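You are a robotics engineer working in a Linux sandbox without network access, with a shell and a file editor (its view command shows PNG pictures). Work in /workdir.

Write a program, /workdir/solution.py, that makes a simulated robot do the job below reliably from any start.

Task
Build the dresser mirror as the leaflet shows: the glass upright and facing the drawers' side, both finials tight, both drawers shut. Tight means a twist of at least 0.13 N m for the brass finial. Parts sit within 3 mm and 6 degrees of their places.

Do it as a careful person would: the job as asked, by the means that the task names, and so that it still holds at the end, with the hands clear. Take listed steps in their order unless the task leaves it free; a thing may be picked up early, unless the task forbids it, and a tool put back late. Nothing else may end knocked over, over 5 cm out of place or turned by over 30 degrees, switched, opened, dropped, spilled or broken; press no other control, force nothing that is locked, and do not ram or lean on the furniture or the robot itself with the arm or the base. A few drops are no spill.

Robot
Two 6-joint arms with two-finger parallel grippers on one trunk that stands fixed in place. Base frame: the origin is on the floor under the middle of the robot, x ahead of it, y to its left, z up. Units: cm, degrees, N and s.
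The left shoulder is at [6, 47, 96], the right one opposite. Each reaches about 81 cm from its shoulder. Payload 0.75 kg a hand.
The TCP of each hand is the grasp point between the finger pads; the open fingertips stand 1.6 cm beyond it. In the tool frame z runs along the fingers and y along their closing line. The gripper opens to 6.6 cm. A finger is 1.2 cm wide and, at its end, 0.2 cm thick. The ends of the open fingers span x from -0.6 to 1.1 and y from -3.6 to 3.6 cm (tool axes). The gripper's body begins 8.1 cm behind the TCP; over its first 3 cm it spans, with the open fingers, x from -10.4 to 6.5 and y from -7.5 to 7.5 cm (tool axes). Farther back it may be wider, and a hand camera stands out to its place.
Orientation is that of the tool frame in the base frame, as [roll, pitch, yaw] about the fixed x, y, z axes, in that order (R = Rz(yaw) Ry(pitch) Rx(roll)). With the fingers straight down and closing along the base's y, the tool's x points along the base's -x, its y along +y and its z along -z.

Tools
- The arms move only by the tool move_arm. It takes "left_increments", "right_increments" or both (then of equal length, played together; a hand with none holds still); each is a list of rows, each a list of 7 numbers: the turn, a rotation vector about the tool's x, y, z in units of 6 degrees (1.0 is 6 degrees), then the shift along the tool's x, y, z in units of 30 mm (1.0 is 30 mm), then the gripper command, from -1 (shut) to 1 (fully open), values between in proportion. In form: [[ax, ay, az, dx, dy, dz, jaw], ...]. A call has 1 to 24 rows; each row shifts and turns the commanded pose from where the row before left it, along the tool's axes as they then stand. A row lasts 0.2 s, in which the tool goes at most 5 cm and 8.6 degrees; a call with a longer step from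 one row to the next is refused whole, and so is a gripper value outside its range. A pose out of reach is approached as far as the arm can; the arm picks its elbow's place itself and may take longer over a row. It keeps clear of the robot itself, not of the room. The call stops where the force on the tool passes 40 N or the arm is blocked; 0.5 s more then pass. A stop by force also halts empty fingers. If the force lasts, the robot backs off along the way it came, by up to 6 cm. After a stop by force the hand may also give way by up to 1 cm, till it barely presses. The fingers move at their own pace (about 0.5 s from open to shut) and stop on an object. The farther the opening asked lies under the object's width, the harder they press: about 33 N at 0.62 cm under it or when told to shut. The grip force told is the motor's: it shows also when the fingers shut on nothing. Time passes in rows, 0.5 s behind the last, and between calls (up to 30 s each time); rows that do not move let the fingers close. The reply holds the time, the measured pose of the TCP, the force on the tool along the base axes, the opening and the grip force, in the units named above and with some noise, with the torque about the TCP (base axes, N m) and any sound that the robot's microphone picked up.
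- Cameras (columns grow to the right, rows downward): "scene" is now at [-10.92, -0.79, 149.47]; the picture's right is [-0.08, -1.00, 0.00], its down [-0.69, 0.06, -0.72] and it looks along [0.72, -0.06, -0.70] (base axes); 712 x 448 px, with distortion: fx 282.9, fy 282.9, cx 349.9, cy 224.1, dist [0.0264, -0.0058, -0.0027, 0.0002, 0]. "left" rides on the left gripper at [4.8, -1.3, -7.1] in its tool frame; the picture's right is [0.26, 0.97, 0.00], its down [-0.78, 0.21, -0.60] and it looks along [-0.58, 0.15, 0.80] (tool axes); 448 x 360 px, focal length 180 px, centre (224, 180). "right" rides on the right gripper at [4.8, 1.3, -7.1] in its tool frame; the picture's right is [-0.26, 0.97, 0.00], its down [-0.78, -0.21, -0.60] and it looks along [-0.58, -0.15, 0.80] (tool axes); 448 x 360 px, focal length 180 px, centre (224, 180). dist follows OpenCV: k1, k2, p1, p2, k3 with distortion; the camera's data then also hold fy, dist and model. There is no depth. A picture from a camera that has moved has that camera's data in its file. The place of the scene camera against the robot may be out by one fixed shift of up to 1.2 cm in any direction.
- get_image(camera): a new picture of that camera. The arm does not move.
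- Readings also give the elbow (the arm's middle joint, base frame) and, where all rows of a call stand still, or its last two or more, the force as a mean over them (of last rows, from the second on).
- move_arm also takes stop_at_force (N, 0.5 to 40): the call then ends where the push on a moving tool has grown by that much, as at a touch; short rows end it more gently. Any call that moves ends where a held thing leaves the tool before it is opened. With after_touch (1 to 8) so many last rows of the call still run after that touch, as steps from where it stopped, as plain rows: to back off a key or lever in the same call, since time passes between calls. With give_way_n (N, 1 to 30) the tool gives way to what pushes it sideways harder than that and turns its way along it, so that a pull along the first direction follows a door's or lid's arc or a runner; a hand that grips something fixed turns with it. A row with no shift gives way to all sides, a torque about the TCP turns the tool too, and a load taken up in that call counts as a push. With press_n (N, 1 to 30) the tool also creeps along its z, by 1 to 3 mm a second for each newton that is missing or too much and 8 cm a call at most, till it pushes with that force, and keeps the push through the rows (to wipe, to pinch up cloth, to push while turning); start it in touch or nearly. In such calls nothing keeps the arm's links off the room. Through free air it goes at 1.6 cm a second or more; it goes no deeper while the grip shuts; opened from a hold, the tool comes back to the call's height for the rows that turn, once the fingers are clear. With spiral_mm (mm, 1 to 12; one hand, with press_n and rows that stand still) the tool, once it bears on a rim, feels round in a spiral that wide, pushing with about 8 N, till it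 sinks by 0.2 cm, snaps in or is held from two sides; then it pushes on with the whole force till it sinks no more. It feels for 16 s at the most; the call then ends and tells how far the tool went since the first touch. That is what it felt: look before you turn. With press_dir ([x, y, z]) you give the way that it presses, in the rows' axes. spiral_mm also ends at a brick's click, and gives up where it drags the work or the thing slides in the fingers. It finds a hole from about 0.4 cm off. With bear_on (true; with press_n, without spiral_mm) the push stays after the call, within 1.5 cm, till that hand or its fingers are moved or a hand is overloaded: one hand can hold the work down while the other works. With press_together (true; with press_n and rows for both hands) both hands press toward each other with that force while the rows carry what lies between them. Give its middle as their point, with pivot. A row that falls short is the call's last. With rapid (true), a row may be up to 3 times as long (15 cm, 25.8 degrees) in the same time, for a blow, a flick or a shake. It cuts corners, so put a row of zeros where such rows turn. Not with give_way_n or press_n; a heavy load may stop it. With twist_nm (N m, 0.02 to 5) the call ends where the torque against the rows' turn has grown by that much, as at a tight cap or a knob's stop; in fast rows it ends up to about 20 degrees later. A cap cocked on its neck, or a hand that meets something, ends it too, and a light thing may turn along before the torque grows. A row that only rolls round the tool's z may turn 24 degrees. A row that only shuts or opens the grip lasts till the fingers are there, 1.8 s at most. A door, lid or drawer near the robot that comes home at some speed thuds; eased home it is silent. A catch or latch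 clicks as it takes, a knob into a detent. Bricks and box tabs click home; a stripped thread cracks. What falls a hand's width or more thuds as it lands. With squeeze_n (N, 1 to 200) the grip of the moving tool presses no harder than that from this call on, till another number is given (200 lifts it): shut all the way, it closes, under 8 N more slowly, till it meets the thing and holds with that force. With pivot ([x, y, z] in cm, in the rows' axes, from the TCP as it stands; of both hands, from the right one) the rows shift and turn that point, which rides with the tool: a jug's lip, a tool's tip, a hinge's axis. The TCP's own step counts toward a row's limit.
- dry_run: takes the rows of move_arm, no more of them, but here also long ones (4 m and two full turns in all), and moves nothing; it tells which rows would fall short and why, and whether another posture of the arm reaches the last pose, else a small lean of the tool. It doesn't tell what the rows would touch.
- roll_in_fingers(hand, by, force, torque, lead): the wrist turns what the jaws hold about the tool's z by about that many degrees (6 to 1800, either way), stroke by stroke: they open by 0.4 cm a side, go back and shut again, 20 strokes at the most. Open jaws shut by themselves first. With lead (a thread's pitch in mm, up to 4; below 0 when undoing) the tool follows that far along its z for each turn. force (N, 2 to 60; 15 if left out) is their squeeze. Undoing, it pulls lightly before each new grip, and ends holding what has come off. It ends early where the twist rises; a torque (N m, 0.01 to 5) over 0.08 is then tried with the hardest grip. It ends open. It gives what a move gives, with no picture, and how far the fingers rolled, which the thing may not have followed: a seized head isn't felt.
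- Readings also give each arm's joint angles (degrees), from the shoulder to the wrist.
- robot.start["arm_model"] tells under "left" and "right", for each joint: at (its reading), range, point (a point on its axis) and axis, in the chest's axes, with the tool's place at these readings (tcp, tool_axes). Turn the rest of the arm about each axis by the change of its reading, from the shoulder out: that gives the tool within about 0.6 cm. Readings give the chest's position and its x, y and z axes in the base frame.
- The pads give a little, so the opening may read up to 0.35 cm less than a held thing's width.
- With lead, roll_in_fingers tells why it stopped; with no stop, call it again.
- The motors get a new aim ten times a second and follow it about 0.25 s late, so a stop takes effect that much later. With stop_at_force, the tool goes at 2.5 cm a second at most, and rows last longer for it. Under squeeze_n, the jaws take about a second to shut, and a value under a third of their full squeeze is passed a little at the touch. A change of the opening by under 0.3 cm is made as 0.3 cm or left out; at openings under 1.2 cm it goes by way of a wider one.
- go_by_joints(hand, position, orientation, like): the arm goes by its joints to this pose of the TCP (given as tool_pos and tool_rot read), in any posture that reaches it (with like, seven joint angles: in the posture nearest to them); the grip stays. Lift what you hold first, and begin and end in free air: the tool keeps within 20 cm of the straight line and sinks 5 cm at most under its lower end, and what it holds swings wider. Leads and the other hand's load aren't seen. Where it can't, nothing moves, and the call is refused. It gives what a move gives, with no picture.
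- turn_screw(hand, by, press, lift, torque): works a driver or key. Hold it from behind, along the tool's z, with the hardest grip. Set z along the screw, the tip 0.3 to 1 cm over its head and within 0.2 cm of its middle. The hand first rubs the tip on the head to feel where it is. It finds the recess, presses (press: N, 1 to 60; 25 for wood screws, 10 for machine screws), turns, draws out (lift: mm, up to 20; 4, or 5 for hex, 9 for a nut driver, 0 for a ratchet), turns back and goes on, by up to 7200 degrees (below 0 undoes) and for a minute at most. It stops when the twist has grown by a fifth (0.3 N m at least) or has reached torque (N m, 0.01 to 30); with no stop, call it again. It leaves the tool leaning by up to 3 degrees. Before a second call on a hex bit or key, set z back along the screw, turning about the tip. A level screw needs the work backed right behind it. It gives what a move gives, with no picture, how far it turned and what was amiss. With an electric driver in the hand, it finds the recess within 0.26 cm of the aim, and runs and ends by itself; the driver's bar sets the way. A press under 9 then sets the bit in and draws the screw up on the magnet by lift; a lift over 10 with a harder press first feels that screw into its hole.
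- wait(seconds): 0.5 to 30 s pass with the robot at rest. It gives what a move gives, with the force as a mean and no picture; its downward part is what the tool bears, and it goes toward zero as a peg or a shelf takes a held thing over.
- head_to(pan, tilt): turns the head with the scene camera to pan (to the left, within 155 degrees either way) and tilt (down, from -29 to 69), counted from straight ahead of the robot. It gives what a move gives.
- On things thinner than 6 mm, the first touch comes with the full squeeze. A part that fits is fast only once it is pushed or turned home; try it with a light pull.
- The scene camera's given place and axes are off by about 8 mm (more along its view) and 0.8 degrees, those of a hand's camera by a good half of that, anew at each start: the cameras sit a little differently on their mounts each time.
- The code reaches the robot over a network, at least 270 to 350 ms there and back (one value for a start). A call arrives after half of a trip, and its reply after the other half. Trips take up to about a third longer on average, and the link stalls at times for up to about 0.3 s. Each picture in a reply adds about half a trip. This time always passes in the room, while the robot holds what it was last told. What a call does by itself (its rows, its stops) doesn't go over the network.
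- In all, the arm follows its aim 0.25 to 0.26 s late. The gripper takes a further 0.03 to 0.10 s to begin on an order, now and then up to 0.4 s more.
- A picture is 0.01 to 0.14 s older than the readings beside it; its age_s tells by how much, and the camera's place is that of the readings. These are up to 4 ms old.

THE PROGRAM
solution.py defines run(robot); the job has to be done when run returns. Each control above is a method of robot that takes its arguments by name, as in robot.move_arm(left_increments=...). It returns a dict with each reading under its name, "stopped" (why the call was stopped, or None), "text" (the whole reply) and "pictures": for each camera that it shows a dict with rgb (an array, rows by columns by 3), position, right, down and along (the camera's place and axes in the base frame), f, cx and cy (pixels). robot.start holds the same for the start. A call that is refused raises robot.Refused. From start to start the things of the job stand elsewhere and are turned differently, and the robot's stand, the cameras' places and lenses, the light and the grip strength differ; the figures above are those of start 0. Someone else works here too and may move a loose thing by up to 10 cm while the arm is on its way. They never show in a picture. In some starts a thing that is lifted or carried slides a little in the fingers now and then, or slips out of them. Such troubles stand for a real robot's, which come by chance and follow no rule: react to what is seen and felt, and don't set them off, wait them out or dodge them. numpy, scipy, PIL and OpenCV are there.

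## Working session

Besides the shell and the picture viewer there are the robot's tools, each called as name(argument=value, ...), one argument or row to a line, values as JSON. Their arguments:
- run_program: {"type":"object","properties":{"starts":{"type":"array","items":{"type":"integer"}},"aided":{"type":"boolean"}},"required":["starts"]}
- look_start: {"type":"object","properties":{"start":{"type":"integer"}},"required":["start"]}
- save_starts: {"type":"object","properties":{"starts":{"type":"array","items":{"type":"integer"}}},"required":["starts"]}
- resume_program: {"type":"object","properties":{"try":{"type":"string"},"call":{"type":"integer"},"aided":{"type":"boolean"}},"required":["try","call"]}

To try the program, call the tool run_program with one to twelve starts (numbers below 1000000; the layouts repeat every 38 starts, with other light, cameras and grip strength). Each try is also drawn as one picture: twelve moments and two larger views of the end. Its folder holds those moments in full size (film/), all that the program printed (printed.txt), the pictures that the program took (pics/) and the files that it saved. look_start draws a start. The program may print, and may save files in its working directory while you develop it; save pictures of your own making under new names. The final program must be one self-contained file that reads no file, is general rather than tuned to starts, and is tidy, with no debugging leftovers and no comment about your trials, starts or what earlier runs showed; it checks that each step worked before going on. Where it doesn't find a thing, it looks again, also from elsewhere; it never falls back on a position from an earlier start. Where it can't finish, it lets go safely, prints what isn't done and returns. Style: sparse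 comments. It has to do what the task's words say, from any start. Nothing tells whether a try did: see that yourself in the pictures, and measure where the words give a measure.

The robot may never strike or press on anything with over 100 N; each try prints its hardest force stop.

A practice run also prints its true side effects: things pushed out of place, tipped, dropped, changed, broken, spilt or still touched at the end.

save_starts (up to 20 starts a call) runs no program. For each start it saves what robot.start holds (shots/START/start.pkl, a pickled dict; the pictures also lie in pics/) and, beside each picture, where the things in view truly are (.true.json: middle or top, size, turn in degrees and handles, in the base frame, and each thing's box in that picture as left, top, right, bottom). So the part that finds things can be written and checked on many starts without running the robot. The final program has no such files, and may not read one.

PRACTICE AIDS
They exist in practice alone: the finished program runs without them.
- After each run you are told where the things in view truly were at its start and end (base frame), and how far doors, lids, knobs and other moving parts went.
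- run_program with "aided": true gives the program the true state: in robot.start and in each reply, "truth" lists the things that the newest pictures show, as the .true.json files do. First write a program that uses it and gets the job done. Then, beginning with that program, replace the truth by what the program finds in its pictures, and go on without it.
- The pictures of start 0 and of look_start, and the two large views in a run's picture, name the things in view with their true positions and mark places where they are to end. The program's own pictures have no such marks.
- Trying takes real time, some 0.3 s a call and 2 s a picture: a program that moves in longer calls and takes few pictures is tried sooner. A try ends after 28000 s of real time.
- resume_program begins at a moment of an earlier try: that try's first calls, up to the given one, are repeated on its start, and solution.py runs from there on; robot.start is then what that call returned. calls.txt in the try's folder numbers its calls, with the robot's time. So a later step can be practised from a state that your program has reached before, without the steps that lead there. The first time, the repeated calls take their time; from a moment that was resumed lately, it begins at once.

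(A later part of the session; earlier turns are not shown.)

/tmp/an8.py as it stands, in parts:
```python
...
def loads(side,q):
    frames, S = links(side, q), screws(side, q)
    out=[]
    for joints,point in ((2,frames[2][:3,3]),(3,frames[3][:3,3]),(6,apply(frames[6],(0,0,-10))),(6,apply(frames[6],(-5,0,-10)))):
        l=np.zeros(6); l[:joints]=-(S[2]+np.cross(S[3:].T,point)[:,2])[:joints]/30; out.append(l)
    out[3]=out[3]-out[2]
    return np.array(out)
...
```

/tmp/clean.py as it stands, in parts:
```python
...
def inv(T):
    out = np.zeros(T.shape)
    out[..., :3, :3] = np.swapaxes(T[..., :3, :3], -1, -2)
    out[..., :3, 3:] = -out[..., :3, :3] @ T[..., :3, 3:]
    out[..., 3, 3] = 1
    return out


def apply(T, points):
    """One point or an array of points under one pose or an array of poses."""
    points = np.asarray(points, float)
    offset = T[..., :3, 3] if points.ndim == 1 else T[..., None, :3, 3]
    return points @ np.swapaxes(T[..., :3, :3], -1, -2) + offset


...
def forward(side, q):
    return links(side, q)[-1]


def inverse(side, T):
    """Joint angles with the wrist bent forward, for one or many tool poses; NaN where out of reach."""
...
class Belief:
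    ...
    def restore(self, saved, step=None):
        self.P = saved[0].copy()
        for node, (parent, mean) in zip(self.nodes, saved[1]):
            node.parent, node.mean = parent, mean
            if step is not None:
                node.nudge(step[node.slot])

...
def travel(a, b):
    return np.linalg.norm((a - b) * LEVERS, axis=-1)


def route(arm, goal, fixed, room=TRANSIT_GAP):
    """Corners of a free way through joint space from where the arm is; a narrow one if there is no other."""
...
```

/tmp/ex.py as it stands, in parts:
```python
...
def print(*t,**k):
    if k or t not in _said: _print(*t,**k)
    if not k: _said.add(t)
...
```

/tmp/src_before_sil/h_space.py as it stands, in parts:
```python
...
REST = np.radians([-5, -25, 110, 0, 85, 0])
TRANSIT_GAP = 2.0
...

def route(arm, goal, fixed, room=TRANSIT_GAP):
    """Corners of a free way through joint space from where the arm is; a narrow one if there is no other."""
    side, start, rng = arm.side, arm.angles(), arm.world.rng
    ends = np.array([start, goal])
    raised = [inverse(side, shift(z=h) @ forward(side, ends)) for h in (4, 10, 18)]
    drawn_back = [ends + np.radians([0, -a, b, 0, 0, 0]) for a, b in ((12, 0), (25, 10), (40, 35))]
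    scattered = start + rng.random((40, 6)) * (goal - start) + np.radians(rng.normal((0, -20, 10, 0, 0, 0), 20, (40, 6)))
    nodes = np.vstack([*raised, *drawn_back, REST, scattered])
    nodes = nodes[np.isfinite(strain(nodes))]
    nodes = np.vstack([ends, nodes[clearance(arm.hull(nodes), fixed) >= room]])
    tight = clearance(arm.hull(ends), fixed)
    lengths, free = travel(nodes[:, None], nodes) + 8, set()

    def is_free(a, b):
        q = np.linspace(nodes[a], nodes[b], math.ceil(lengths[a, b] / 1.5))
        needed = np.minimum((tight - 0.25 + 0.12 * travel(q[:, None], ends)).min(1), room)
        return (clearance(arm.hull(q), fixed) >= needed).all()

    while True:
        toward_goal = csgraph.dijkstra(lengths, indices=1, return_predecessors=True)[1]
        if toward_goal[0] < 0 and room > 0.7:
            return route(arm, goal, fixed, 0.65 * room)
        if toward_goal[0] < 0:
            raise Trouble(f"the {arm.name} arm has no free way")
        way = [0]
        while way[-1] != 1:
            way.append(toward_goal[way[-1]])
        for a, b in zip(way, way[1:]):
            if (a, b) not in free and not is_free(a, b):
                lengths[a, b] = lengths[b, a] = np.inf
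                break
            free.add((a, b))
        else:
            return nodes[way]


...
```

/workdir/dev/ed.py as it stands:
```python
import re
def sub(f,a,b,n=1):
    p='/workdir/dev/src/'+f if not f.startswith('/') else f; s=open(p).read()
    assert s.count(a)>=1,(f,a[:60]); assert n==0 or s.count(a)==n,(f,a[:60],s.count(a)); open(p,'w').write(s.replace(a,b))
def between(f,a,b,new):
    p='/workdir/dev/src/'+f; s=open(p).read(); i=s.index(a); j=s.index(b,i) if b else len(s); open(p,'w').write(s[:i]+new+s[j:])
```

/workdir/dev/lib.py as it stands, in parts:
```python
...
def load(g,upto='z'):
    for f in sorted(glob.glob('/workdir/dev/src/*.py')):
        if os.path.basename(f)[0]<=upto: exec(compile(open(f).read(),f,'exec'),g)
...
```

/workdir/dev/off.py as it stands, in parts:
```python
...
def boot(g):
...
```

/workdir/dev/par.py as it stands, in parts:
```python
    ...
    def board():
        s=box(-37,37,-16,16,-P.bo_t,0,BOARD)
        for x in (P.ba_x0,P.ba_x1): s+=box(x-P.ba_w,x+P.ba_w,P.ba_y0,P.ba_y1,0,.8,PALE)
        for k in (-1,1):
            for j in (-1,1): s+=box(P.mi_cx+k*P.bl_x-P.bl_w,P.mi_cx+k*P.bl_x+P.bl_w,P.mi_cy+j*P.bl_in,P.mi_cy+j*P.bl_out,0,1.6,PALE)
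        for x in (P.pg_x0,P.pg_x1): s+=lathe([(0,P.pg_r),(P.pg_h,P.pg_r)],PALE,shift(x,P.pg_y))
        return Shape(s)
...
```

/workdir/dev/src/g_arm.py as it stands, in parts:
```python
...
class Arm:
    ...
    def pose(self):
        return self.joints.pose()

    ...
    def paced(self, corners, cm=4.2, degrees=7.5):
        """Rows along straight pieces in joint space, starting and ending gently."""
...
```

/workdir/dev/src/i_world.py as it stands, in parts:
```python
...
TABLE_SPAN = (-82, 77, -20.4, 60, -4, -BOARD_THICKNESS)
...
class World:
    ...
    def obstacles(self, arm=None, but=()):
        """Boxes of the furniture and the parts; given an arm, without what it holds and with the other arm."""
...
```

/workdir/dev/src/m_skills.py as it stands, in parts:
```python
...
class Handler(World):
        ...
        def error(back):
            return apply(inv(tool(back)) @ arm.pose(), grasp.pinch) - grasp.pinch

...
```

```bash
cd /workdir/dev; sed -n 270,530p src/p_build.py
```

```text
    def wedged(self, part):
        """Whether a pin of the mirror has slipped off the end of its groove."""
        return part is self.mirror and np.ptp(self.misfit(part)[:, 2]) > 0.5

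    def lower_into_place(self, part):
        """Upright, mirror, rail and finial: lines the part up, presses it down and lets go."""
        arm = self.present(part)
        self.enter(arm)
        self.sink(arm)
        self.release(arm)
        for _ in range(3):
            if not self.wedged(part):
                return
            grasps = GRASPS[part.kind]
            arm, g = self.handiest(part, grasps.pick, grasps.opening, grasps.cost, lowered(part.pose()[None])[0])
            self.take(arm, part, g)
            self.watch_joint(arm, [])
            self.sink(arm)
            self.release(arm)

    def wound_up(self, arm, part):
        """The grasp on a finial from above and on the wrist's axis, rolled back for a full stroke."""
        grasp, foot = nth(GRASPS["finial"], 0), pose(None, part.pose()[:3, 3])
        toward, pick = unit(np.cross(Z, SHOULDER * (1, arm.side, 1) - foot[:3, 3])), grasp.pick @ shift(PAD_X)
        leaning = np.array([foot @ turn(toward, lean * DEG) for lean in range(8)])
        q = inverse(arm.side, shift(z=2.2) @ leaning @ pick)
        k = (strain(q * (1, 1, 1, 1, 1, 0)) + 0.4 * np.arange(8)).argmin()
        if np.isnan(q[k]).any():
            raise Trouble("the finial is out of reach from above")
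        return grasp._replace(pick=inv(part.pose()) @ leaning[k] @ turn(Z, STROKE / 2 - arm.side * q[k, 5]) @ pick)

    def stroke(self, arm, part, trying):
        """One turn of the wrist with a finial, or a short slow one to try it; returns whether it withstood the twist."""
        grasp = nth(GRASPS["finial"], 0)
        rolled, firm = arm.screw(*((45 * DEG, 4 * DEG) if trying else (STROKE, 15 * DEG)), TIGHT)
        gripped = abs(arm.opening - grasp.width) < 0.3
        if firm and gripped:
            arm.bear_down(0.9)
            say('  bore', arm.pose()[:3, 3], DEV['reply'][arm.name+'_contact_force'])
        arm.wind_back(-rolled, grasp.opening)
        part.mean = part.mean @ shift(z=-PITCH * gripped * rolled / (2 * math.pi))
        return firm and gripped

    def tighten(self, part):
        """Screws a finial down, stroke by stroke, until it twice withstands the twist, and looks that it sits."""
        arm, grasp, firm, doubts = self.nearest_arm(part.middle()), nth(GRASPS["finial"], 0), 0, 0
        self.reach_for(arm, part, self.wound_up(arm, part), STAND_OFF, 2.2)
        for _ in range(14):
            firm = firm + 1 if self.stroke(arm, part, firm > 0) else 0
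            self.jostled(1)
            self.look(arm)
            doubts = doubts + 1 if part.doubted else 0
            say('  finial', np.round(self.misfit(part), 2))
            if firm >= 2 or doubts >= 2:
                break
            for _ in range(3):
                goal = part.pose() @ self.wound_up(arm, part).pick
                self.approach(arm, goal, -Z, gain=0.6)
                if norm(gap(arm.pose(), goal)[:3] / (0.15, 0.15, 0.3)) < 1:
                    break
        self.let_go(arm, grasp.opening, 3.0)
        self.look_over(arm)
        for push in (1.5, 2.2):
            if self.misfit(self.rail)[:, 2].max() > FRAME_DOWN:
                self.look_over(self.press_frame(push))
        if firm < 2 or part.doubted or self.misfit(part)[0, 2] > FINIAL_DOWN:
            raise Trouble("the finial does not screw down")

    def look_over(self, arm):
        """Looks at the whole piece, allowing that the hand may have pulled the frame up by a finial."""
        fitted = [p for p in self.parts if p.fitted]
        self.withdraw(self.other(arm))
        self.watch(arm, [p.middle() for p in fitted + [self.plinth]], 28, 25)
        self.jostled()
        for part in fitted:
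            if part.kind != "drawer":
                part.loosen(spread6((0, 0, 0.2), (0, 0.5 * (part is self.rail), 0)))
        self.look(arm)
        say('  over', ' '.join(p.kind[:3] + str(np.round(self.misfit(p)[:, 2], 2)) for p in fitted))

    def press_frame(self, cm):
        """Pinches the crest and pushes the frame down into its mortises; returns the arm."""
        grasps = GRASPS["rail"]
        arm, g = self.handiest(self.rail, grasps.pick, grasps.opening, grasps.cost + 1 + grasps.tool[:, 2, 2],
                               lowered(self.rail.pose()[None])[0])
        self.reach_for(arm, self.rail, nth(grasps, g), STAND_OFF, 2.2)
        arm.set_jaw(0)
        start = arm.pose()
        arm.follow(np.vstack([arm.line(shift(z=-cm) @ start, 0.3), arm.line(shift(z=-0.5) @ start)]))
        self.let_go(arm, grasps.opening[g])
        return arm

    def handiest(self, part, tools, openings, extra, way):
        """The arm and the number of the tool pose on a fitted part that suit a way best."""
        fixed = self.obstacles(but=[part])
        costs = np.array([grasp_costs(arm, tools, openings, way[None], fixed)[0] for arm in self.arms]) + extra
        if not np.isfinite(costs).any():
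            raise Trouble(f"no hand can push on the {part.kind}")
        a, g = np.unravel_index(costs.argmin(), costs.shape)
        say('push', part.kind, a, g, costs.min())
        return self.arms[a], g

    def put_in(self, part):
        """Slides a drawer in as far as the fingers let it go."""
        arm = self.present(part)
        reached = self.enter(arm)
        self.advance(arm, [self.tool_at(arm, reached), self.tool_at(arm, APPROACHES["drawer"][2])], 0.6)
        if self.misfit(part)[0, 1] < -4.9:
            raise Trouble("the drawer sticks")
        self.release(arm)

    def push_home(self, part):
        """Pushes a drawer until the gap behind its front is seen to be closed."""
        way = self.plinth.pose() @ shifts(np.outer((self.misfit(part)[0, 1] - 2.5, 0), Y)) @ part.seat
        arm, g = self.handiest(part, PUSHES, np.full(len(PUSHES), PUSH_OPENING), 0.2 * np.arange(len(PUSHES)), way)

        def tool(y):
            return self.plinth.pose() @ shift(y=y) @ part.seat @ PUSHES[g]

        self.withdraw(self.other(arm))
        arm.jaw = PUSH_OPENING
        self.go_to_pose(arm, way[0] @ PUSHES[g])
        self.confirm(arm, part)
        for beyond in (0.5, 0.8, 1.2):
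            start = tool(self.misfit(part)[0, 1] - 0.8)
            self.approach(arm, start, self.plinth.pose()[:3, 1])
            arm.follow(arm.line(tool(beyond), 0.3, start=start), keep_lead=True)
            reached = min(gap(tool(0), arm.pose())[:3] @ self.plinth.pose()[:3, 1], 0)
            say('  pushed', deg6(gap(tool(0), arm.pose())))
            arm.follow(arm.line(tool(reached - 3)))
            part.reset(self.plinth, shift(y=reached - 0.1) @ part.seat, spread6((0.1, 0.3, 0.06), 0.7))
            self.unsettle(self.plinth, 1)
            self.look(arm)
            say('  shut', deg6(gap(part.seat, part.mean)))
            if self.misfit(part)[0, 1] > -0.15 and not part.doubted:
                return
        raise Trouble("the drawer does not shut")

    def inspect(self, part):
        """Looks at a fitted part from up to three sides, until a picture bears it out."""
        arm, gazes = self.nearest_arm(part.middle()), []
        self.withdraw(self.other(arm))
        for _ in range(3):
            self.unsettle(part, 1)
            self.watch(arm, part.landmarks(), 20, 35, gazes)
            gazes.append((heading(part.middle() - arm.camera.pose()[:3, 3]), 3))
            support = self.look(arm).support[part]
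            say('  inspect', part.kind, support)
            part.doubted = support.amount < 15 or support.share < 0.58
            if not part.doubted:
                return

    def empty(self, arm):
        part = arm.held
        if part is self.plinth or part and not arm.holds():
            self.come_to_rest(part, 3 * FLAT)
            part.doubted = True
            self.let_go(arm, arm.grasp.opening, 3.0)
        elif part:
            try:
                if part.seat is not None:
                    self.draw_out(arm)
                self.put_away(arm)
            except Trouble:
                if arm.holds():
                    self.set_down(arm)
                self.empty(arm)

    def regain(self, afresh):
        """After trouble: empties the hands and finds what is in doubt."""
        for arm in self.arms:
            self.empty(arm)
        if afresh:
            self.start_afresh()
        if not self.board.known:
            self.find_board()
        for part in self.parts:
            if part.doubted and part.fitted:
                self.inspect(part)
            if part.doubted:
                part.known = part.fitted = part.done = False
        self.survey()

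    def start_afresh(self):
        """Drops what is known of the arms' errors and the loose parts, since a wrong belief may be in the way."""
        for arm in self.arms:
            arm.joints.loosen(0.5)
            arm.camera.loosen(spread6((0.1, 0.1, 0.3), 0.1))
        self.head.loosen(spread6(0.5, 0.5))
        self.board.known = False
        for part in self.parts:
            part.failures = np.minimum(part.failures, 2)
            if not part.fitted and (part is not self.plinth or not any(p.fitted for p in self.parts)):
                part.known = False

    def check(self):
        """Looks the finished piece over from both sides, and takes back what is not right."""
        for arm in self.arms:
            self.look_over(arm)
        for part in self.parts[1:]:
            off = gap(part.seat, part.mean)
            say('  final', part.kind, deg6(off), part.doubted)
            flawed = {"drawer": off[1] < -0.25, "finial": off[2] > FINIAL_DOWN, "mirror": abs(off[3]) > 5 * DEG}
            part.done = not (part.doubted or flawed.get(part.kind))

    def step(self):
        """Does the next thing on the leaflet."""
        left = [p for p in self.parts[1:] if not p.done]
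        part = min(left, key=lambda p: (ORDER.index(p.kind), not p.fitted, p not in self.in_the_way(p.kind),
                                        p.attempts, p.middle()[0]))
        part.attempts += 1
        for needed in (self.plinth, part):
            if not needed.known:
                raise Trouble(f"the {needed.kind} is not in sight")
        if not any(p.fitted for p in self.parts):
            self.place_plinth()
        self.clear_way(part)
        if part.kind == "drawer":
            if not part.fitted:
                self.put_in(part)
            self.push_home(part)
        else:
            if not part.fitted:
                self.lower_into_place(part)
            if part.kind == "finial":
                self.tighten(part)
        part.done = True
        if len(left) == 1:
            self.check()

    def unfinished(self):
        return [p.kind for p in self.parts[1:] if not p.done]


def run(robot):
    builder, in_a_row = Builder(robot), 0
    for _ in range(MOST_STEPS):
        try:
            builder.regain(afresh=in_a_row % 3 == 2)
            checkpoint(builder, 'step')
            builder.step()
            in_a_row = 0
        except Exception as setback:
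            in_a_row += 1
            say('TROUBLE', setback if isinstance(setback, Trouble) else traceback.format_exc())
            print(f"Trying again: {setback}.")
        if not builder.unfinished():
            break
    for action, arm in itertools.product((builder.empty, builder.withdraw), builder.arms):
            action(arm)
    print("Not done: " + ", ".join(builder.unfinished()) if builder.unfinished() else "The dresser mirror is built.")
```

```bash
cd /workdir/dev; cat off.py; cat hooks.py; cat /tmp/t6.py; cat src/k_grasp.py; ls /workdir/runs | tail -5; ls /workdir/runs/*037* | head -20
```

```text
from lib import *
def boot(g):
    load(g); exec(open('/workdir/dev/hooks.py').read().replace("LOG=open('log.txt','w')","LOG=sys.stdout"),g)
    class Rb: start=None
    g['world_at']=lambda run,n: g['restore'](g['Builder'],Rb(),pickle.load(open(f'/workdir/runs/{run}/ck{n:04d}.pkl','rb')))
    def look_at(run,n,which='after'):
        import cv2
        d=pickle.load(open(f'/workdir/runs/{run}/l{n:04d}.pkl','rb')); w=g['restore'](g['Builder'],Rb(),pickle.loads(d[which])); T=d['told']
        p=g['Picture'](dict(rgb=cv2.imdecode(d['png'],1),f=d['f'],cx=d['centre'][0]+.5,cy=d['centre'][1]+.5,along=T[:3,2],right=T[:3,0],position=T[:3,3]))
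        for a in w.arms:
            for s,f in a.fingers.items(): f.mean=g['shift'](y=s*a.opening/2)
        p.camera=w.belief.nodes[d['camera']]; w.balance(p); p.d=d; return w,p
    g['look_at']=look_at
# ---- dev only
import pickle, time, traceback, os
np.set_printoptions(precision=2,suppress=True,linewidth=200)
LOG=open('log.txt','w'); DEV=dict(calls=0,pics=0,truth=None,t0=time.process_time())
def say(*a): print(f"[{DEV['calls']}]",*a,file=LOG,flush=True)
def deg6(d): return np.round(d/[1,1,1,DEG,DEG,DEG],2)
def truth_items(tr):
    out=[]; by=[t for t in tr if 'board' in t['name']]; byaw=by[0]['yaw']*DEG
    for t in tr:
        n=t['name'].split()[-1]; c=np.array(t['centre'],float); B=pose(rot(Z*t['yaw']*DEG),[c[0],c[1],74.9])
        if n in('plinth','rail','mirror','board'): out.append((n,B))
        if n=='drawer' and t['tilt']==0: out.append((n,B@shift(0,-3.25,0)))
        if n=='upright': out.append((n,pose(frame(rot(Z*byaw)@-X,Z),c)@shift(z=-8.45)))
    return out
_call=World.call
def call(self,name,**a):
    r=_call(self,name,**a); DEV['calls']+=1; DEV['reply']=r
    if 'truth' in r and name=='get_image': DEV['truth']=r['truth']
    opts={k:v for k,v in a.items() if 'increments' not in k}
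    if name!='get_image':
        t=' '.join(l for l in r['text'].split('\n') if not l.startswith(('left_','right_','chest','head pan','clock','hardest','stops so')) and 'joints allow' not in l)
        if t.strip() or name=='roll_in_fingers': say(name,opts if name=='roll_in_fingers' else '','|',t[:600],[k for k in r if not k.startswith(('left','right','chest'))] if name=='roll_in_fingers' else '')
    return r
World.call=call
def overlay(w,pic,tag=''):
    im=cv2.resize((255*(pic.rgb[...,::-1]/255.)**.7).astype(np.uint8),None,fx=2,fy=2,interpolation=cv2.INTER_CUBIC)
    frames,items=w.placed(); C=pic.camera.pose()
    for k,f in enumerate(frames):
        if isinstance(f,Part):
            o=Outline(pic,C,items,k)
            if len(o.points):
                for u,v in pic.project(C,apply(f.pose(),o.points))[::2]: im[max(int(2*v+.5),0):int(2*v+2.5),max(int(2*u+.5),0):int(2*u+2.5)]=(0,255,0)
    cv2.putText(im,f"{DEV['calls']} {tag}",(5,20),0,.7,(0,255,255),2)
    cv2.imwrite(f"o{DEV['calls']:04d}.jpg",im,[1,85])
def versus_truth(w,parts):
    out=''
    if DEV['truth']:
        for p in parts:
            cs=[t for t in DEV['truth'] if t['name'].split()[-1]==p.kind]
            if cs and p.known:
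                m=p.middle(); t=min(cs,key=lambda t:norm(m-t['centre'])); out+=f" {p.kind[:3]} err{np.round(m-t['centre'],1)} t{t['tilt']}"
    return out
_absorb=World.absorb
def absorb(self,pic):
    before=pickle.dumps(state_of(self)); r=_absorb(self,pic)
    if self.robot and hasattr(self.robot,'move_arm'):
        pickle.dump(dict(before=before,after=pickle.dumps(state_of(self)),png=cv2.imencode('.png',pic.rgb)[1],f=pic.f,centre=pic.centre,told=pic.told,camera=self.belief.nodes.index(pic.camera),truth=DEV['truth'],
            support={self.belief.nodes.index(k):tuple(v) for k,v in r.items()}),open(f"l{DEV['calls']:04d}.pkl",'wb'))
    else: return r
    who=[a.name for a in self.arms if a.camera is pic.camera] or ['head']
    say('look',who[0],' '.join(f"{p.kind[:3]}:{s.share:.2f}/{s.amount:.0f}" for p,s in r.items() if s.amount),versus_truth(self,[a.held for a in self.arms if a.held]+[self.plinth]))
    overlay(self,pic,who[0]); return r
World.absorb=absorb
_find=find
def find(w,part,pictures,*a,**k):
    t=time.process_time(); r=_find(w,part,pictures,*a,**k)
    say('find',part.kind,r,[(round(t[0]),round(float(t[1]),2)) for t in w.trials[:3]],part.middle(),versus_truth(w,[part]),'%.1fs'%(time.process_time()-t)); return r
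def checkpoint(w,name):
    pickle.dump(state_of(w),open(f"ck{DEV['calls']:04d}.pkl",'wb')); say('CHECKPOINT',name,DEV.get('reply',{}).get('clock'))
def state_of(w):
    return dict(P=w.belief.P,means=[n.mean for n in w.belief.nodes],parents=[w.belief.nodes.index(n.parent) if getattr(n,'parent',None) else None for n in w.belief.nodes],
      parts=[{k:v for k,v in vars(p).items() if k not in('belief','parent','mean','slot','shape','boxes','corners')} for p in [w.board]+w.parts],
      arms=[dict(aim=a.aim,lead=a.lead,trim=a.trim,jaw=a.jaw,adrift=a.adrift,opening=a.opening,read=a.joints.read,held=w.parts.index(a.held) if a.held else None,grasp=tuple(a.grasp) if a.grasp else None) for a in w.arms],
      head_told=w.head_told,leaflet=w.leaflet,white={w.belief.nodes.index(k):v for k,v in w.white.items()},calls=DEV['calls'])
def restore(cls,robot,state):
    class Dummy: start=None
    keep=Arm.take_reading; Arm.take_reading=lambda s,r:None; w=cls(robot); Arm.take_reading=keep
    w.belief.P=state['P']
    for n,m,p in zip(w.belief.nodes,state['means'],state['parents']):
        n.mean=m
        if isinstance(n,Frame): n.parent=None if p is None else w.belief.nodes[p]
    for p,d in zip([w.board]+w.parts,state['parts']): vars(p).update({k:v for k,v in d.items() if k!='failures' or v.shape==p.failures.shape})
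    for a,d in zip(w.arms,state['arms']):
        a.aim,a.lead,a.trim,a.jaw,a.opening,a.joints.read=d['aim'],d['lead'],d['trim'],d['jaw'],d['opening'],d['read']
        a.adrift=True; a.held=None if d['held'] is None else w.parts[d['held']]; a.grasp=Grasp(*d['grasp']) if d['grasp'] else None
    w.leaflet=state.get('leaflet'); w.head_told=state['head_told']; w.white={w.belief.nodes[k]:v for k,v in state['white'].items()}; DEV['calls']=state['calls']
    return w
_follow=Arm.follow
def follow(self,path,keep_lead=False):
    r=_follow(self,path,keep_lead); G=forward(self.side,np.asarray(path)[-1])
    say('  mv',self.name[0],len(path),'at',np.round(self.pose()[:3,3],1),'miss',deg6(gap(G,self.pose())),'F',DEV['reply'][self.name+'_contact_force'],'w',self.opening); return r
Arm.follow=follow
_set_jaw=Arm.set_jaw
def set_jaw(self,o,**k):
    r=_set_jaw(self,o,**k); say('  jaw',self.name[0],round(float(o),2),'->',self.opening,DEV['reply'][self.name+'_finger_force'],self.pose()[:3,3]); return r
Arm.set_jaw=set_jaw
_anchor=Arm.anchor
def anchor(self):
    T=self.pose(); n=DEV['calls']; _anchor(self); d=deg6(gap(T,self.pose()))
    if n==DEV['calls']: say('  ANCHOR REFUSED')
    elif np.abs(d[:3]).max()>.15 or np.abs(d[3:]).max()>.5: say('  anchor moved',d)
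Arm.anchor=anchor
def guarded(robot,job):
    w=restore(Builder,robot,STATE) if 'STATE' in globals() else Builder(robot)
    if 'STATE' in globals():
        for a in w.arms:
            for s,f in a.fingers.items(): f.mean=shift(y=s*a.opening/2)
    try: job(w)
    except Exception:
        say(traceback.format_exc()); print(traceback.format_exc()[-200:])
    checkpoint(w,'end'); say('cpu',time.process_time()-DEV['t0'])
import sys,re; sys.path.insert(0,'/tmp')
from t3 import *
import t3
out=[]
t3.say=lambda *a: out.append(' '.join(map(str,a[1:]))) if a[0] in('plan','noplan') else None
class Done(Exception): pass
class Fake(Builder):
    def take(s,arm,part,g,stand_off=5): s.now=part
    def lift(s,*a): return True
    def sits_well(s,*a): return True
    def look(s,*a): pass
    def lay_down(s,arm,T): s.now.mean=inv(s.board.pose())@T
    def slide(s,arm,g,poses): s.plinth.mean=inv(s.board.pose())@poses[-1]; out.append('SLIDE '+arm.name[0])
    def go_to_pose(s,*a): raise Done
    def tool_at(s,*a): return None
for s in map(int,sys.argv[1:]):
    w=ideal(s); w.__class__=Fake; t0=time.time(); del out[:]
    try: w.place_plinth()
    except Trouble as e: print(s,'PLINTH',e,out); continue
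    for kind in ("upright", "mirror", "rail", "finial", "drawer"):
        for n in range(5):
            left=[p for p in w.of_kind(kind) if p.known and not p.fitted]
            if not left: break
            part=min(left,key=lambda p:(p.attempts,p.middle()[0])); part.attempts+=1
            try: w.present(part)
            except Trouble as e: out.append('FAIL')
            except Done:
                part.parent=w.plinth; part.mean=part.seat; part.fitted=True
                if kind=='finial': out[-1]+=' lean%.0f'%(angle_between(part.seat[:3,2],Z)/DEG)
    print(s,sum(p.known for p in w.parts),'OK' if all(p.fitted for p in w.parts[1:] if p.known) else 'BAD',' | '.join(re.sub(r'spot.*','>',o).replace('cost ','').replace('take ','t').replace(' direct','').replace('upright','up').replace('left','L').replace('right ','R ') for o in out),'%.0fs'%(time.time()-t0),flush=True)
# ---------------------------------------------------------------- choosing grasps

PAD_X, STAND_OFF, LIFT, FINIAL_HEADINGS, LENGTHWISE = 0.3, 5.0, 4.0, 18, 3.75
# tool: the hand's pose on the held part; pick: its pose while the fingers shut; pinch: a point of the tool
Grasp = collections.namedtuple("Grasp", "tool pick pinch width opening cost")


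def grasps_about(point, closing, width, cost=0.0, depth=1.1, slack=2.4, angles=range(0, 360, 15), lean=0):
    """Grasps that pinch at a point from all round the closing line."""
    ahead = -Z if abs(closing[2]) < 0.5 else -X
    base = pose(frame(ahead, np.cross(closing, ahead)), point)
    pinch = np.array([PAD_X, 0, depth])
    return [Grasp(*[base @ turn(Y, angle * DEG) @ turn(X, a * DEG) @ turn(Z, flip) @ shift(*-pinch) for a in (0, lean)],
                  pinch, width, min(width + slack + abs(lean) / 20, FULL_OPENING), cost)
            for angle in angles for flip in (0, math.pi)]


def grasp_set(kind, *families):
    """The grasps whose way in is not blocked by the part itself, as a Grasp of arrays."""
    grasps = Grasp(*map(np.array, zip(*itertools.chain(*families))))
    if kind is None:
        return grasps
    hands = hand_boxes(grasps.pick[:, None] @ shifts(np.outer((0, -1.5, -3, -STAND_OFF), Z)), grasps.opening[:, None])
    return nth(grasps, clearance(hands, boxes_of(SHAPES[kind])).min(1) > 0.3)


def nth(grasps, i):
    return Grasp(*[a[i] for a in grasps])


GRASPS = {
    "plinth": grasp_set(None, *[
        grasps_about((s * x, y, PLINTH_TOP - 0.3), closing, width, abs(angle) / 20, 1.4, 1.1, (angle,))
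        for s in BOTH for x, y, closing, width in ((10.36, MORTISE_Y, X, 1.68), (MORTISE_X, 3.56, Y, 3.28))
        for angle in (0, -7, 7, -14, 14, -20, 20)]),
    "upright": grasp_set("upright", *[grasps_about((0, 0, z), Y, 2.0, (z - 6) ** 2 / 30 + depth / 2, depth)
                                      for z in (4.5, 7, 10, 13.5) for depth in (0.5, 1.15)],
                         grasps_about((0, 0, 6), X, 2.2, 0.8, 1.15)),
    "mirror": grasp_set("mirror", *[
        grasps_about((x, 0, 13.0), Y, 1.28, abs(x) / 5 + abs(lean) / 7, 0.9, angles=range(-60, 61, 10), lean=lean)
        for x in (-3, 0, 3) for lean in (0, -8, 8, -16, 16, -24, 24)]),
    "rail": grasp_set("rail", grasps_about((0, 0, 2.75), Y, 1.16, 0, 1.0, angles=range(-80, 81, 10)),
                      *[grasps_about((s * 6.5, 0, 0.75), Y, 2.4, 2, 1.45) for s in BOTH],
                      *[grasps_about((s * 6.3, 0, 0.55), Z, RAIL_BASE, 6, 1.2, 1.2) for s in BOTH]),
    "drawer": grasp_set("drawer", *[grasps_about((s * 2.685, y, 2.1), X, 0.4, y / 3, 1.0, 1.8)
                                    for s in BOTH for y in (2.0, 2.6, 3.4)],
                        grasps_about((0, 2.8, 2.0), X, 5.77, 5, 0.8),
                        *[grasps_about((x, y, z), Y, width, cost, depth, 1.8, range(-50, 51, 10)) for x in (-0.9, 0, 0.9)
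                          for y, z, width, cost, depth in ((8.22, 2.4, 0.43, 3, 1.2), (-0.32, 3.0, 0.64, 5, 1.5))]),
    "finial": grasp_set("finial", grasps_about((0, 0, FINIAL_BELT), Y, 2.4, 0, 0.5, angles=(0,)),
                        *[grasps_about((0, 0, FINIAL_BELT), Y, 2.4, cost, depth, slack, range(30, 150, 15))
                          for cost, depth, slack in ((0, 1.1, 2.2), (1, 1.3, 1.1))],
                        *[grasps_about(R @ (0.3, 0.4 * s, 0) + 1.9 * Z, R @ Z, LENGTHWISE, 9, 1.3, 2.4,
                                       s * np.array([5, 20, 32, 37, 40, 43, 46, 50]))
                          for R in spins(0, np.radians(range(-56, 57, 14)))[:, :3, :3] for s in BOTH]),
}
# The edges of the open fingers on a drawer's front, astride its knob.
PUSHES = np.array([pose(frame((0, math.sin(a), -math.cos(a)), Y), (0, -0.63, 1.9)) @ shift(-0.81, 0, -1.65)
                   for a in np.radians([11, 9, 13, 7, 16, 4])])
PUSH_OPENING = 3.2


def grasp_costs(arm, tools, openings, ways, fixed, slack=0.0):
    """Cost of each grasp along each way of a part (ways x stages x 4 x 4); the hand is open at the last stage."""
    def room_at(q, opening):
        poses, halves = arm_boxes(arm.side, q, opening)
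        halves[-BULKY:] -= slack
        return clearance((poses, halves), fixed, 1.0)

    costs = np.full((len(ways), len(tools)), np.inf)
    i, j = np.nonzero(np.einsum("wk,gk->wg", ways[:, -1, 2, :3], tools[:, :3, 2]) < 0.1)
    stages = [(k, 0) for k in range(ways.shape[1])][::-1] + [(-1, STAND_OFF / 2)]
    q = np.zeros((0, len(i), 6))
    for k, back in stages:
        step = inverse(arm.side, ways[i, k] @ tools[j] @ shift(z=-back))
        q = np.concatenate([q, step[None]])
        ok = np.isfinite(strain(step)) & (np.abs(step - q[0]).max(1) < 1.2)
        i, j, q = i[ok], j[ok], q[:, ok]
    if len(i):
        room = room_at(q[0], openings[j])
        i, j, q, room = i[room > 0.1], j[room > 0.1], q[:, room > 0.1], room[room > 0.1]
    if len(i):
        on_the_way = room_at(q[1:], openings[j]).min(0)
        costs[i, j] = np.where(on_the_way > 0.2, strain(q).mean(0) + strain(q).max(0) + 2 - room - on_the_way, np.inf)
    return costs


def lowered(poses):
    """Ways that come down on the poses from above."""
    return np.stack([shift(z=LIFT) @ poses, poses], axis=1)


def alike(part, T):
    """Poses that look the same as T, as far as the grasps tell them apart."""
    if part.kind == "finial" and abs(T[2, 2]) < 0.7:
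        return pose(frame(T[:3, 2], Z), T[:3, 3]) @ spins(2, np.radians([0, -9, 9, -18, 18]))
    count = {"finial": FINIAL_HEADINGS, "rail": 2}.get(part.kind, 1)
    return T @ spins(2, np.arange(count) * 2 * math.pi / count)


def free_spots(world, part, keep_off=(), count=300):
    """Resting poses for a part on the board or the table, well clear of everything else."""
    B, rng, rests = world.board.pose(), world.rng, RESTS[part.kind]
    usual = {"upright": [0, 1], "finial": [0, 1]}.get(part.kind, [0])
    rests = rests[usual + [(rests[:, 2, :3] @ part.pose()[2, :3]).argmax()] * (part.kind != "mirror")]
    if part is world.rail and part.pose()[2, 2] < 0.5:
        # A finger is under its base, so it is let go at a slant from which it tips upright.
        rests = shift(z=0.5) @ resting("rail", (42, 0))
    states = rng.uniform((-58, -19, 0, -math.pi), (58, 20, 0, math.pi), (40 * count, 4))
    states[::2, :2] = apply(inv(B), rng.uniform((30, -22, 0), (54, 22, 0), (20 * count, 3)))[:, :2]
    states[:, 2] = level(world, part, states)
    poses = ground_poses(states) @ rests[rng.integers(len(rests), size=len(states))]
    outline = apply(poses, part.corners)
    footprint = states[:, None, :3] + (outline - states[:, None, :3]) * (0.6 if part.kind == "upright" else 1)
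    even = np.all([level(world, part, footprint + d) == states[:, 2:3] for d in (X, -X, Y, -Y)], axis=(0, 2))
    poses = B @ poses[even & (outline[..., 1].min(1) > TABLE_SPAN[2] + 1.5)]
    poses = poses[np.linalg.norm(poses[:, None, :2, 3] - SHOULDER[:2] * [(1, 1), (1, -1)], axis=2).min(1) < 62]
    floor = apply(poses, part.shape.corners)[..., 2].min(1)
    things, halves = joined([world.obstacles(but=[part]), *keep_off])
    tops = things[:, 2, 3] + (np.abs(things[:, 2, :3]) * halves).sum(1)
    room = np.zeros(len(poses))
    for height in np.unique(floor.round()):
        here = floor.round() == height
        above = tops > floor[here].max() + 0.4
        room[here] = clearance(moved(poses[here], part.boxes), (things[above], halves[above]), 3.0)
    return poses[room > 2.2][:count]


def plan_carry(world, part, ways, keep_off=()):
    """First carry on the cheapest route that brings a part along one of the ways.

    Returns the arm, the grasp, the part's pose that the grasp refers to, and either the number of the way or a
    pose to lay the part down in for a new grasp. With keep_off, the part is only cleared away from those boxes.
    """
    grasps, fixed = GRASPS[part.kind], world.obstacles(but=[part])

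    def costs(tools, along, among, slack=0.0):
        return np.array([grasp_costs(arm, tools, grasps.opening, along, among, slack) for arm in world.arms])

    starts = alike(part, part.pose())
    take = costs(grasps.pick, lowered(starts), fixed)
    if np.isinf(take).all():
        take = costs(grasps.pick, lowered(starts), fixed, slack=0.4)
    take += grasps.cost + part.failures[:, None]
    give = costs(grasps.tool, ways, world.obstacles(but=world.parts) if keep_off else fixed)
    total, spots = take.min(1) + give.min(1), None
    for count, good_enough in ((300, 6), (1200, 14)):
        if total.min() < good_enough and (spots is not None or not keep_off):
            break
        places = free_spots(world, part, keep_off, count)
        lay = costs(grasps.tool, lowered(places), fixed)
        again = lay + grasps.cost
        onward = give.min(1)
        for _ in range(3):
            rest = np.minimum((again + onward[:, None]).min((0, 2)), 100) + 4
            onward = np.minimum(give.min(1), (lay + rest[:, None]).min(1))
        relayed = take.min(1) + (lay + rest[:, None]).min(1)
        if keep_off and spots is None or relayed.min() < total.min():
            total, spots = relayed, places[(lay + rest[:, None]).argmin(1)]
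    if total.min() > (200 if keep_off else 90):
        say('noplan', part.kind, part.middle(), 'take %.1f give %.1f' % (take.min(), give.min()))
        raise Trouble(f"no grasp brings the {part.kind} to its place")
    a, g = np.unravel_index(total.argmin(), total.shape)
    target = int(give[a, :, g].argmin()) if spots is None else spots[a, g]
    say('plan', part.kind, world.arms[a].name, g, 'cost %.1f' % total.min(), 'take %.1f' % take[a, :, g].min(), 'spot %s' % target[:3, 3] if spots is not None else 'direct')
    return world.arms[a], g, starts[take[a, :, g].argmin()], target


038_start78
038_start79
038_start81
038_start84
038_start85
/workdir/runs/037_start61:
calls.txt
ck0017.pkl
ck0129.pkl
ck0143.pkl
ck0161.pkl
ck0175.pkl
ck0200.pkl
ck0217.pkl
ck0238.pkl
ck0257.pkl
ck0268.pkl
ck0289.pkl
ck0352.pkl
ck0370.pkl
ck0433.pkl
ck0452.pkl
ck0474.pkl
ck0493.pkl
ck0524.pkl
```

```bash
cd /workdir/dev; cat lib.py | head -30; cat > /tmp/r1.py <<'E'
import sys,glob,os,re,time; sys.path.insert(0,'/workdir/dev'); from off import *; boot(globals())
class Rb: start=None
cases=[]
for d in sorted(glob.glob('/workdir/runs/037_*'))+sorted(glob.glob('/workdir/runs/036_*'))[:6]:
    prev=None
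    for f in sorted(glob.glob(d+'/l[0-9]*.pkl')):
        st=pickle.loads(pickle.load(open(f,'rb'))['after'])
        if prev:
            for k in (0,1):
                a,b=prev['arms'][k],st['arms'][k]
                if a['held'] and a['held']==b['held'] and travel(a['read'],b['read'])>14: cases.append((d[-11:],f[-8:-4],prev,k,b['read']))
        prev=st
pickle.dump(cases,open('/tmp/cases.pkl','wb')); print(len(cases))
E
OMP_NUM_THREADS=1 python3 /tmp/r1.py
cat > /tmp/r2.py <<'E'
import sys,glob,os,re,time; sys.path.insert(0,'/workdir/dev'); from off import *; boot(globals())
class Rb: start=None
rows=[]; t0=time.time()
for run,n,st,k,read in pickle.load(open('/tmp/cases.pkl','rb')):
    w=restore(Builder,Rb(),st); arm=w.arms[k]; goal=read+arm.joints.error()
    try: c=route(arm,goal,w.obstacles(arm))
    except Trouble as e: print(run,n,e); continue
    q=arm.paced(c); m=apply(inv(w.board.pose())@forward(arm.side,q)@arm.held.mean,arm.held.centre)
    rows.append((arm.held.kind,len(q),m[:,1].min(),min(m[0,1],m[-1,1]),m[:,2].max(),max(m[0,2],m[-1,2]),np.mean(m[:,1]<-17)*len(q),m[:,2].mean()))
print('time',time.time()-t0)
for kind in ("upright","mirror","rail","finial","drawer"):
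    a=np.array([r[1:] for r in rows if r[0]==kind]); print(kind,len(a),'rows %.1f'%a[:,0].mean(),'miny',np.percentile(a[:,1],[0,10,50]),'ends',np.percentile(a[:,2],[0,10,50]),'maxz',np.percentile(a[:,3],[50,90,100]),'endz',np.percentile(a[:,4],[50,100]),'rows past -17: %.1f'%a[:,5].mean(),'meanz %.1f'%a[:,6].mean())
E
OMP_NUM_THREADS=1 python3 /tmp/r2.py
```

```text
import sys,glob,pickle,json,time,os
import numpy as np
np.set_printoptions(precision=2,suppress=True,linewidth=200)
def load(g,upto='z'):
    for f in sorted(glob.glob('/workdir/dev/src/*.py')):
        if os.path.basename(f)[0]<=upto: exec(compile(open(f).read(),f,'exec'),g)
def tile(ims,cols,out='/tmp/m.png'):
    import cv2
    H=max(i.shape[0] for i in ims); W=max(i.shape[1] for i in ims)
    ims=[cv2.copyMakeBorder(i,0,H-i.shape[0],0,W-i.shape[1],0) for i in ims]
    while len(ims)%cols: ims.append(np.zeros_like(ims[0]))
    cv2.imwrite(out,np.vstack([np.hstack(ims[i:i+cols]) for i in range(0,len(ims),cols)]))
def alltruth(s):
    out={}
    for c in ('scene','left','right'):
        for t in json.load(open(f'/workdir/shots/{s}/pics/000_{c}.true.json'))['things']: out[t['name'],tuple(t['centre'])]=t
    return list(out.values())
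211
time 30.348877668380737
upright 71 rows 19.7 miny [-15.31 -12.3   -9.76] ends [-12.53 -11.13  -8.43] maxz [20.1  44.27 64.38] endz [18.78 20.65] rows past -17: 0.0 meanz 17.5
mirror 15 rows 18.8 miny [-25.01 -20.14 -14.2 ] ends [-13.49 -12.72  -9.65] maxz [39.12 43.79 62.58] endz [23.06 23.27] rows past -17: 1.3 meanz 26.4
rail 28 rows 21.5 miny [-12.21 -10.15  -4.95] ends [-10.19  -8.    -4.11] maxz [29.98 41.53 53.42] endz [17.42 28.5 ] rows past -17: 0.0 meanz 18.5
finial 49 rows 24.0 miny [-23.94 -18.1  -10.87] ends [-15.42 -14.55 -10.2 ] maxz [31.81 40.65 47.92] endz [27.78 28.24] rows past -17: 1.2 meanz 16.8
drawer 48 rows 30.0 miny [-31.71 -24.3  -16.94] ends [-24.15 -22.83 -15.84] maxz [19.81 44.33 60.16] endz [6.13 7.11] rows past -17: 5.5 meanz 15.0
```

```bash
cd /workdir/dev; cp -r src /tmp/src_before_route; python3 - <<'E'
import sys; sys.path.insert(0,'/workdir/dev')
from ed import *
sub('h_space.py','''def route(arm, goal, fixed, room=TRANSIT_GAP):''','''def exposure(arm, q):
    """Grows as the held part is carried high or near the table's edge, where a slip would lose it."""
    middle = apply(inv(arm.world.board.pose()) @ forward(arm.side, q) @ arm.held.mean, arm.held.centre)
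    return np.maximum(middle[..., 2] - 8, 0) / 10 + np.maximum(TABLE_SPAN[2] + 9 - middle[..., 1], 0) / 4


def route(arm, goal, fixed, room=TRANSIT_GAP):''')
sub('h_space.py','''    nodes = np.vstack([*raised, *drawn_back, REST, scattered])
''','''    beeline, along = forward(side, start + rng.random((40, 6)) * (goal - start)), rng.random(40)
    beeline[:, :3, 3] = np.column_stack([1 - along, along]) @ forward(side, ends)[:, :3, 3] + rng.normal((2, 0, 5), 4, (40, 3))
    nodes = np.vstack([*raised, *drawn_back, REST, scattered] + [inverse(side, beeline)] * bool(arm.held))
''')
sub('h_space.py','''    lengths, free = travel(nodes[:, None], nodes) + 8, set()
''','''    lengths, free = travel(nodes[:, None], nodes) + 8, set()
    costs = lengths.copy()
    if arm.held:
        costs *= 1 + exposure(arm, np.linspace(nodes[:, None], nodes, 7)[1::2]).mean(0)
''')
sub('h_space.py','csgraph.dijkstra(lengths,','csgraph.dijkstra(costs,')
sub('h_space.py','lengths[a, b] = lengths[b, a] = np.inf','costs[a, b] = costs[b, a] = np.inf')
E
OMP_NUM_THREADS=1 python3 /tmp/r2.py
```

```text
time 70.07631063461304
upright 71 rows 19.7 miny [-13.43 -12.15  -9.76] ends [-12.53 -11.21  -8.43] maxz [18.8  32.13 39.29] endz [18.75 19.54] rows past -17: 0.0 meanz 15.3
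mirror 15 rows 18.1 miny [-22.07 -15.93 -13.49] ends [-13.49 -12.72  -9.65] maxz [35.13 39.66 43.15] endz [23.06 23.27] rows past -17: 0.4 meanz 24.4
rail 28 rows 19.9 miny [-11.35  -9.25  -4.42] ends [-10.19  -8.    -4.11] maxz [24.13 31.43 32.94] endz [17.42 28.5 ] rows past -17: 0.0 meanz 14.3
finial 49 rows 23.7 miny [-16.54 -14.71 -10.66] ends [-15.4  -14.38 -10.2 ] maxz [28.87 39.47 46.37] endz [27.78 28.24] rows past -17: 0.0 meanz 14.1
drawer 48 rows 31.4 miny [-32.45 -24.34 -17.03] ends [-24.15 -22.83 -15.84] maxz [17.59 36.32 47.04] endz [5.83 7.1 ] rows past -17: 5.4 meanz 12.3
```

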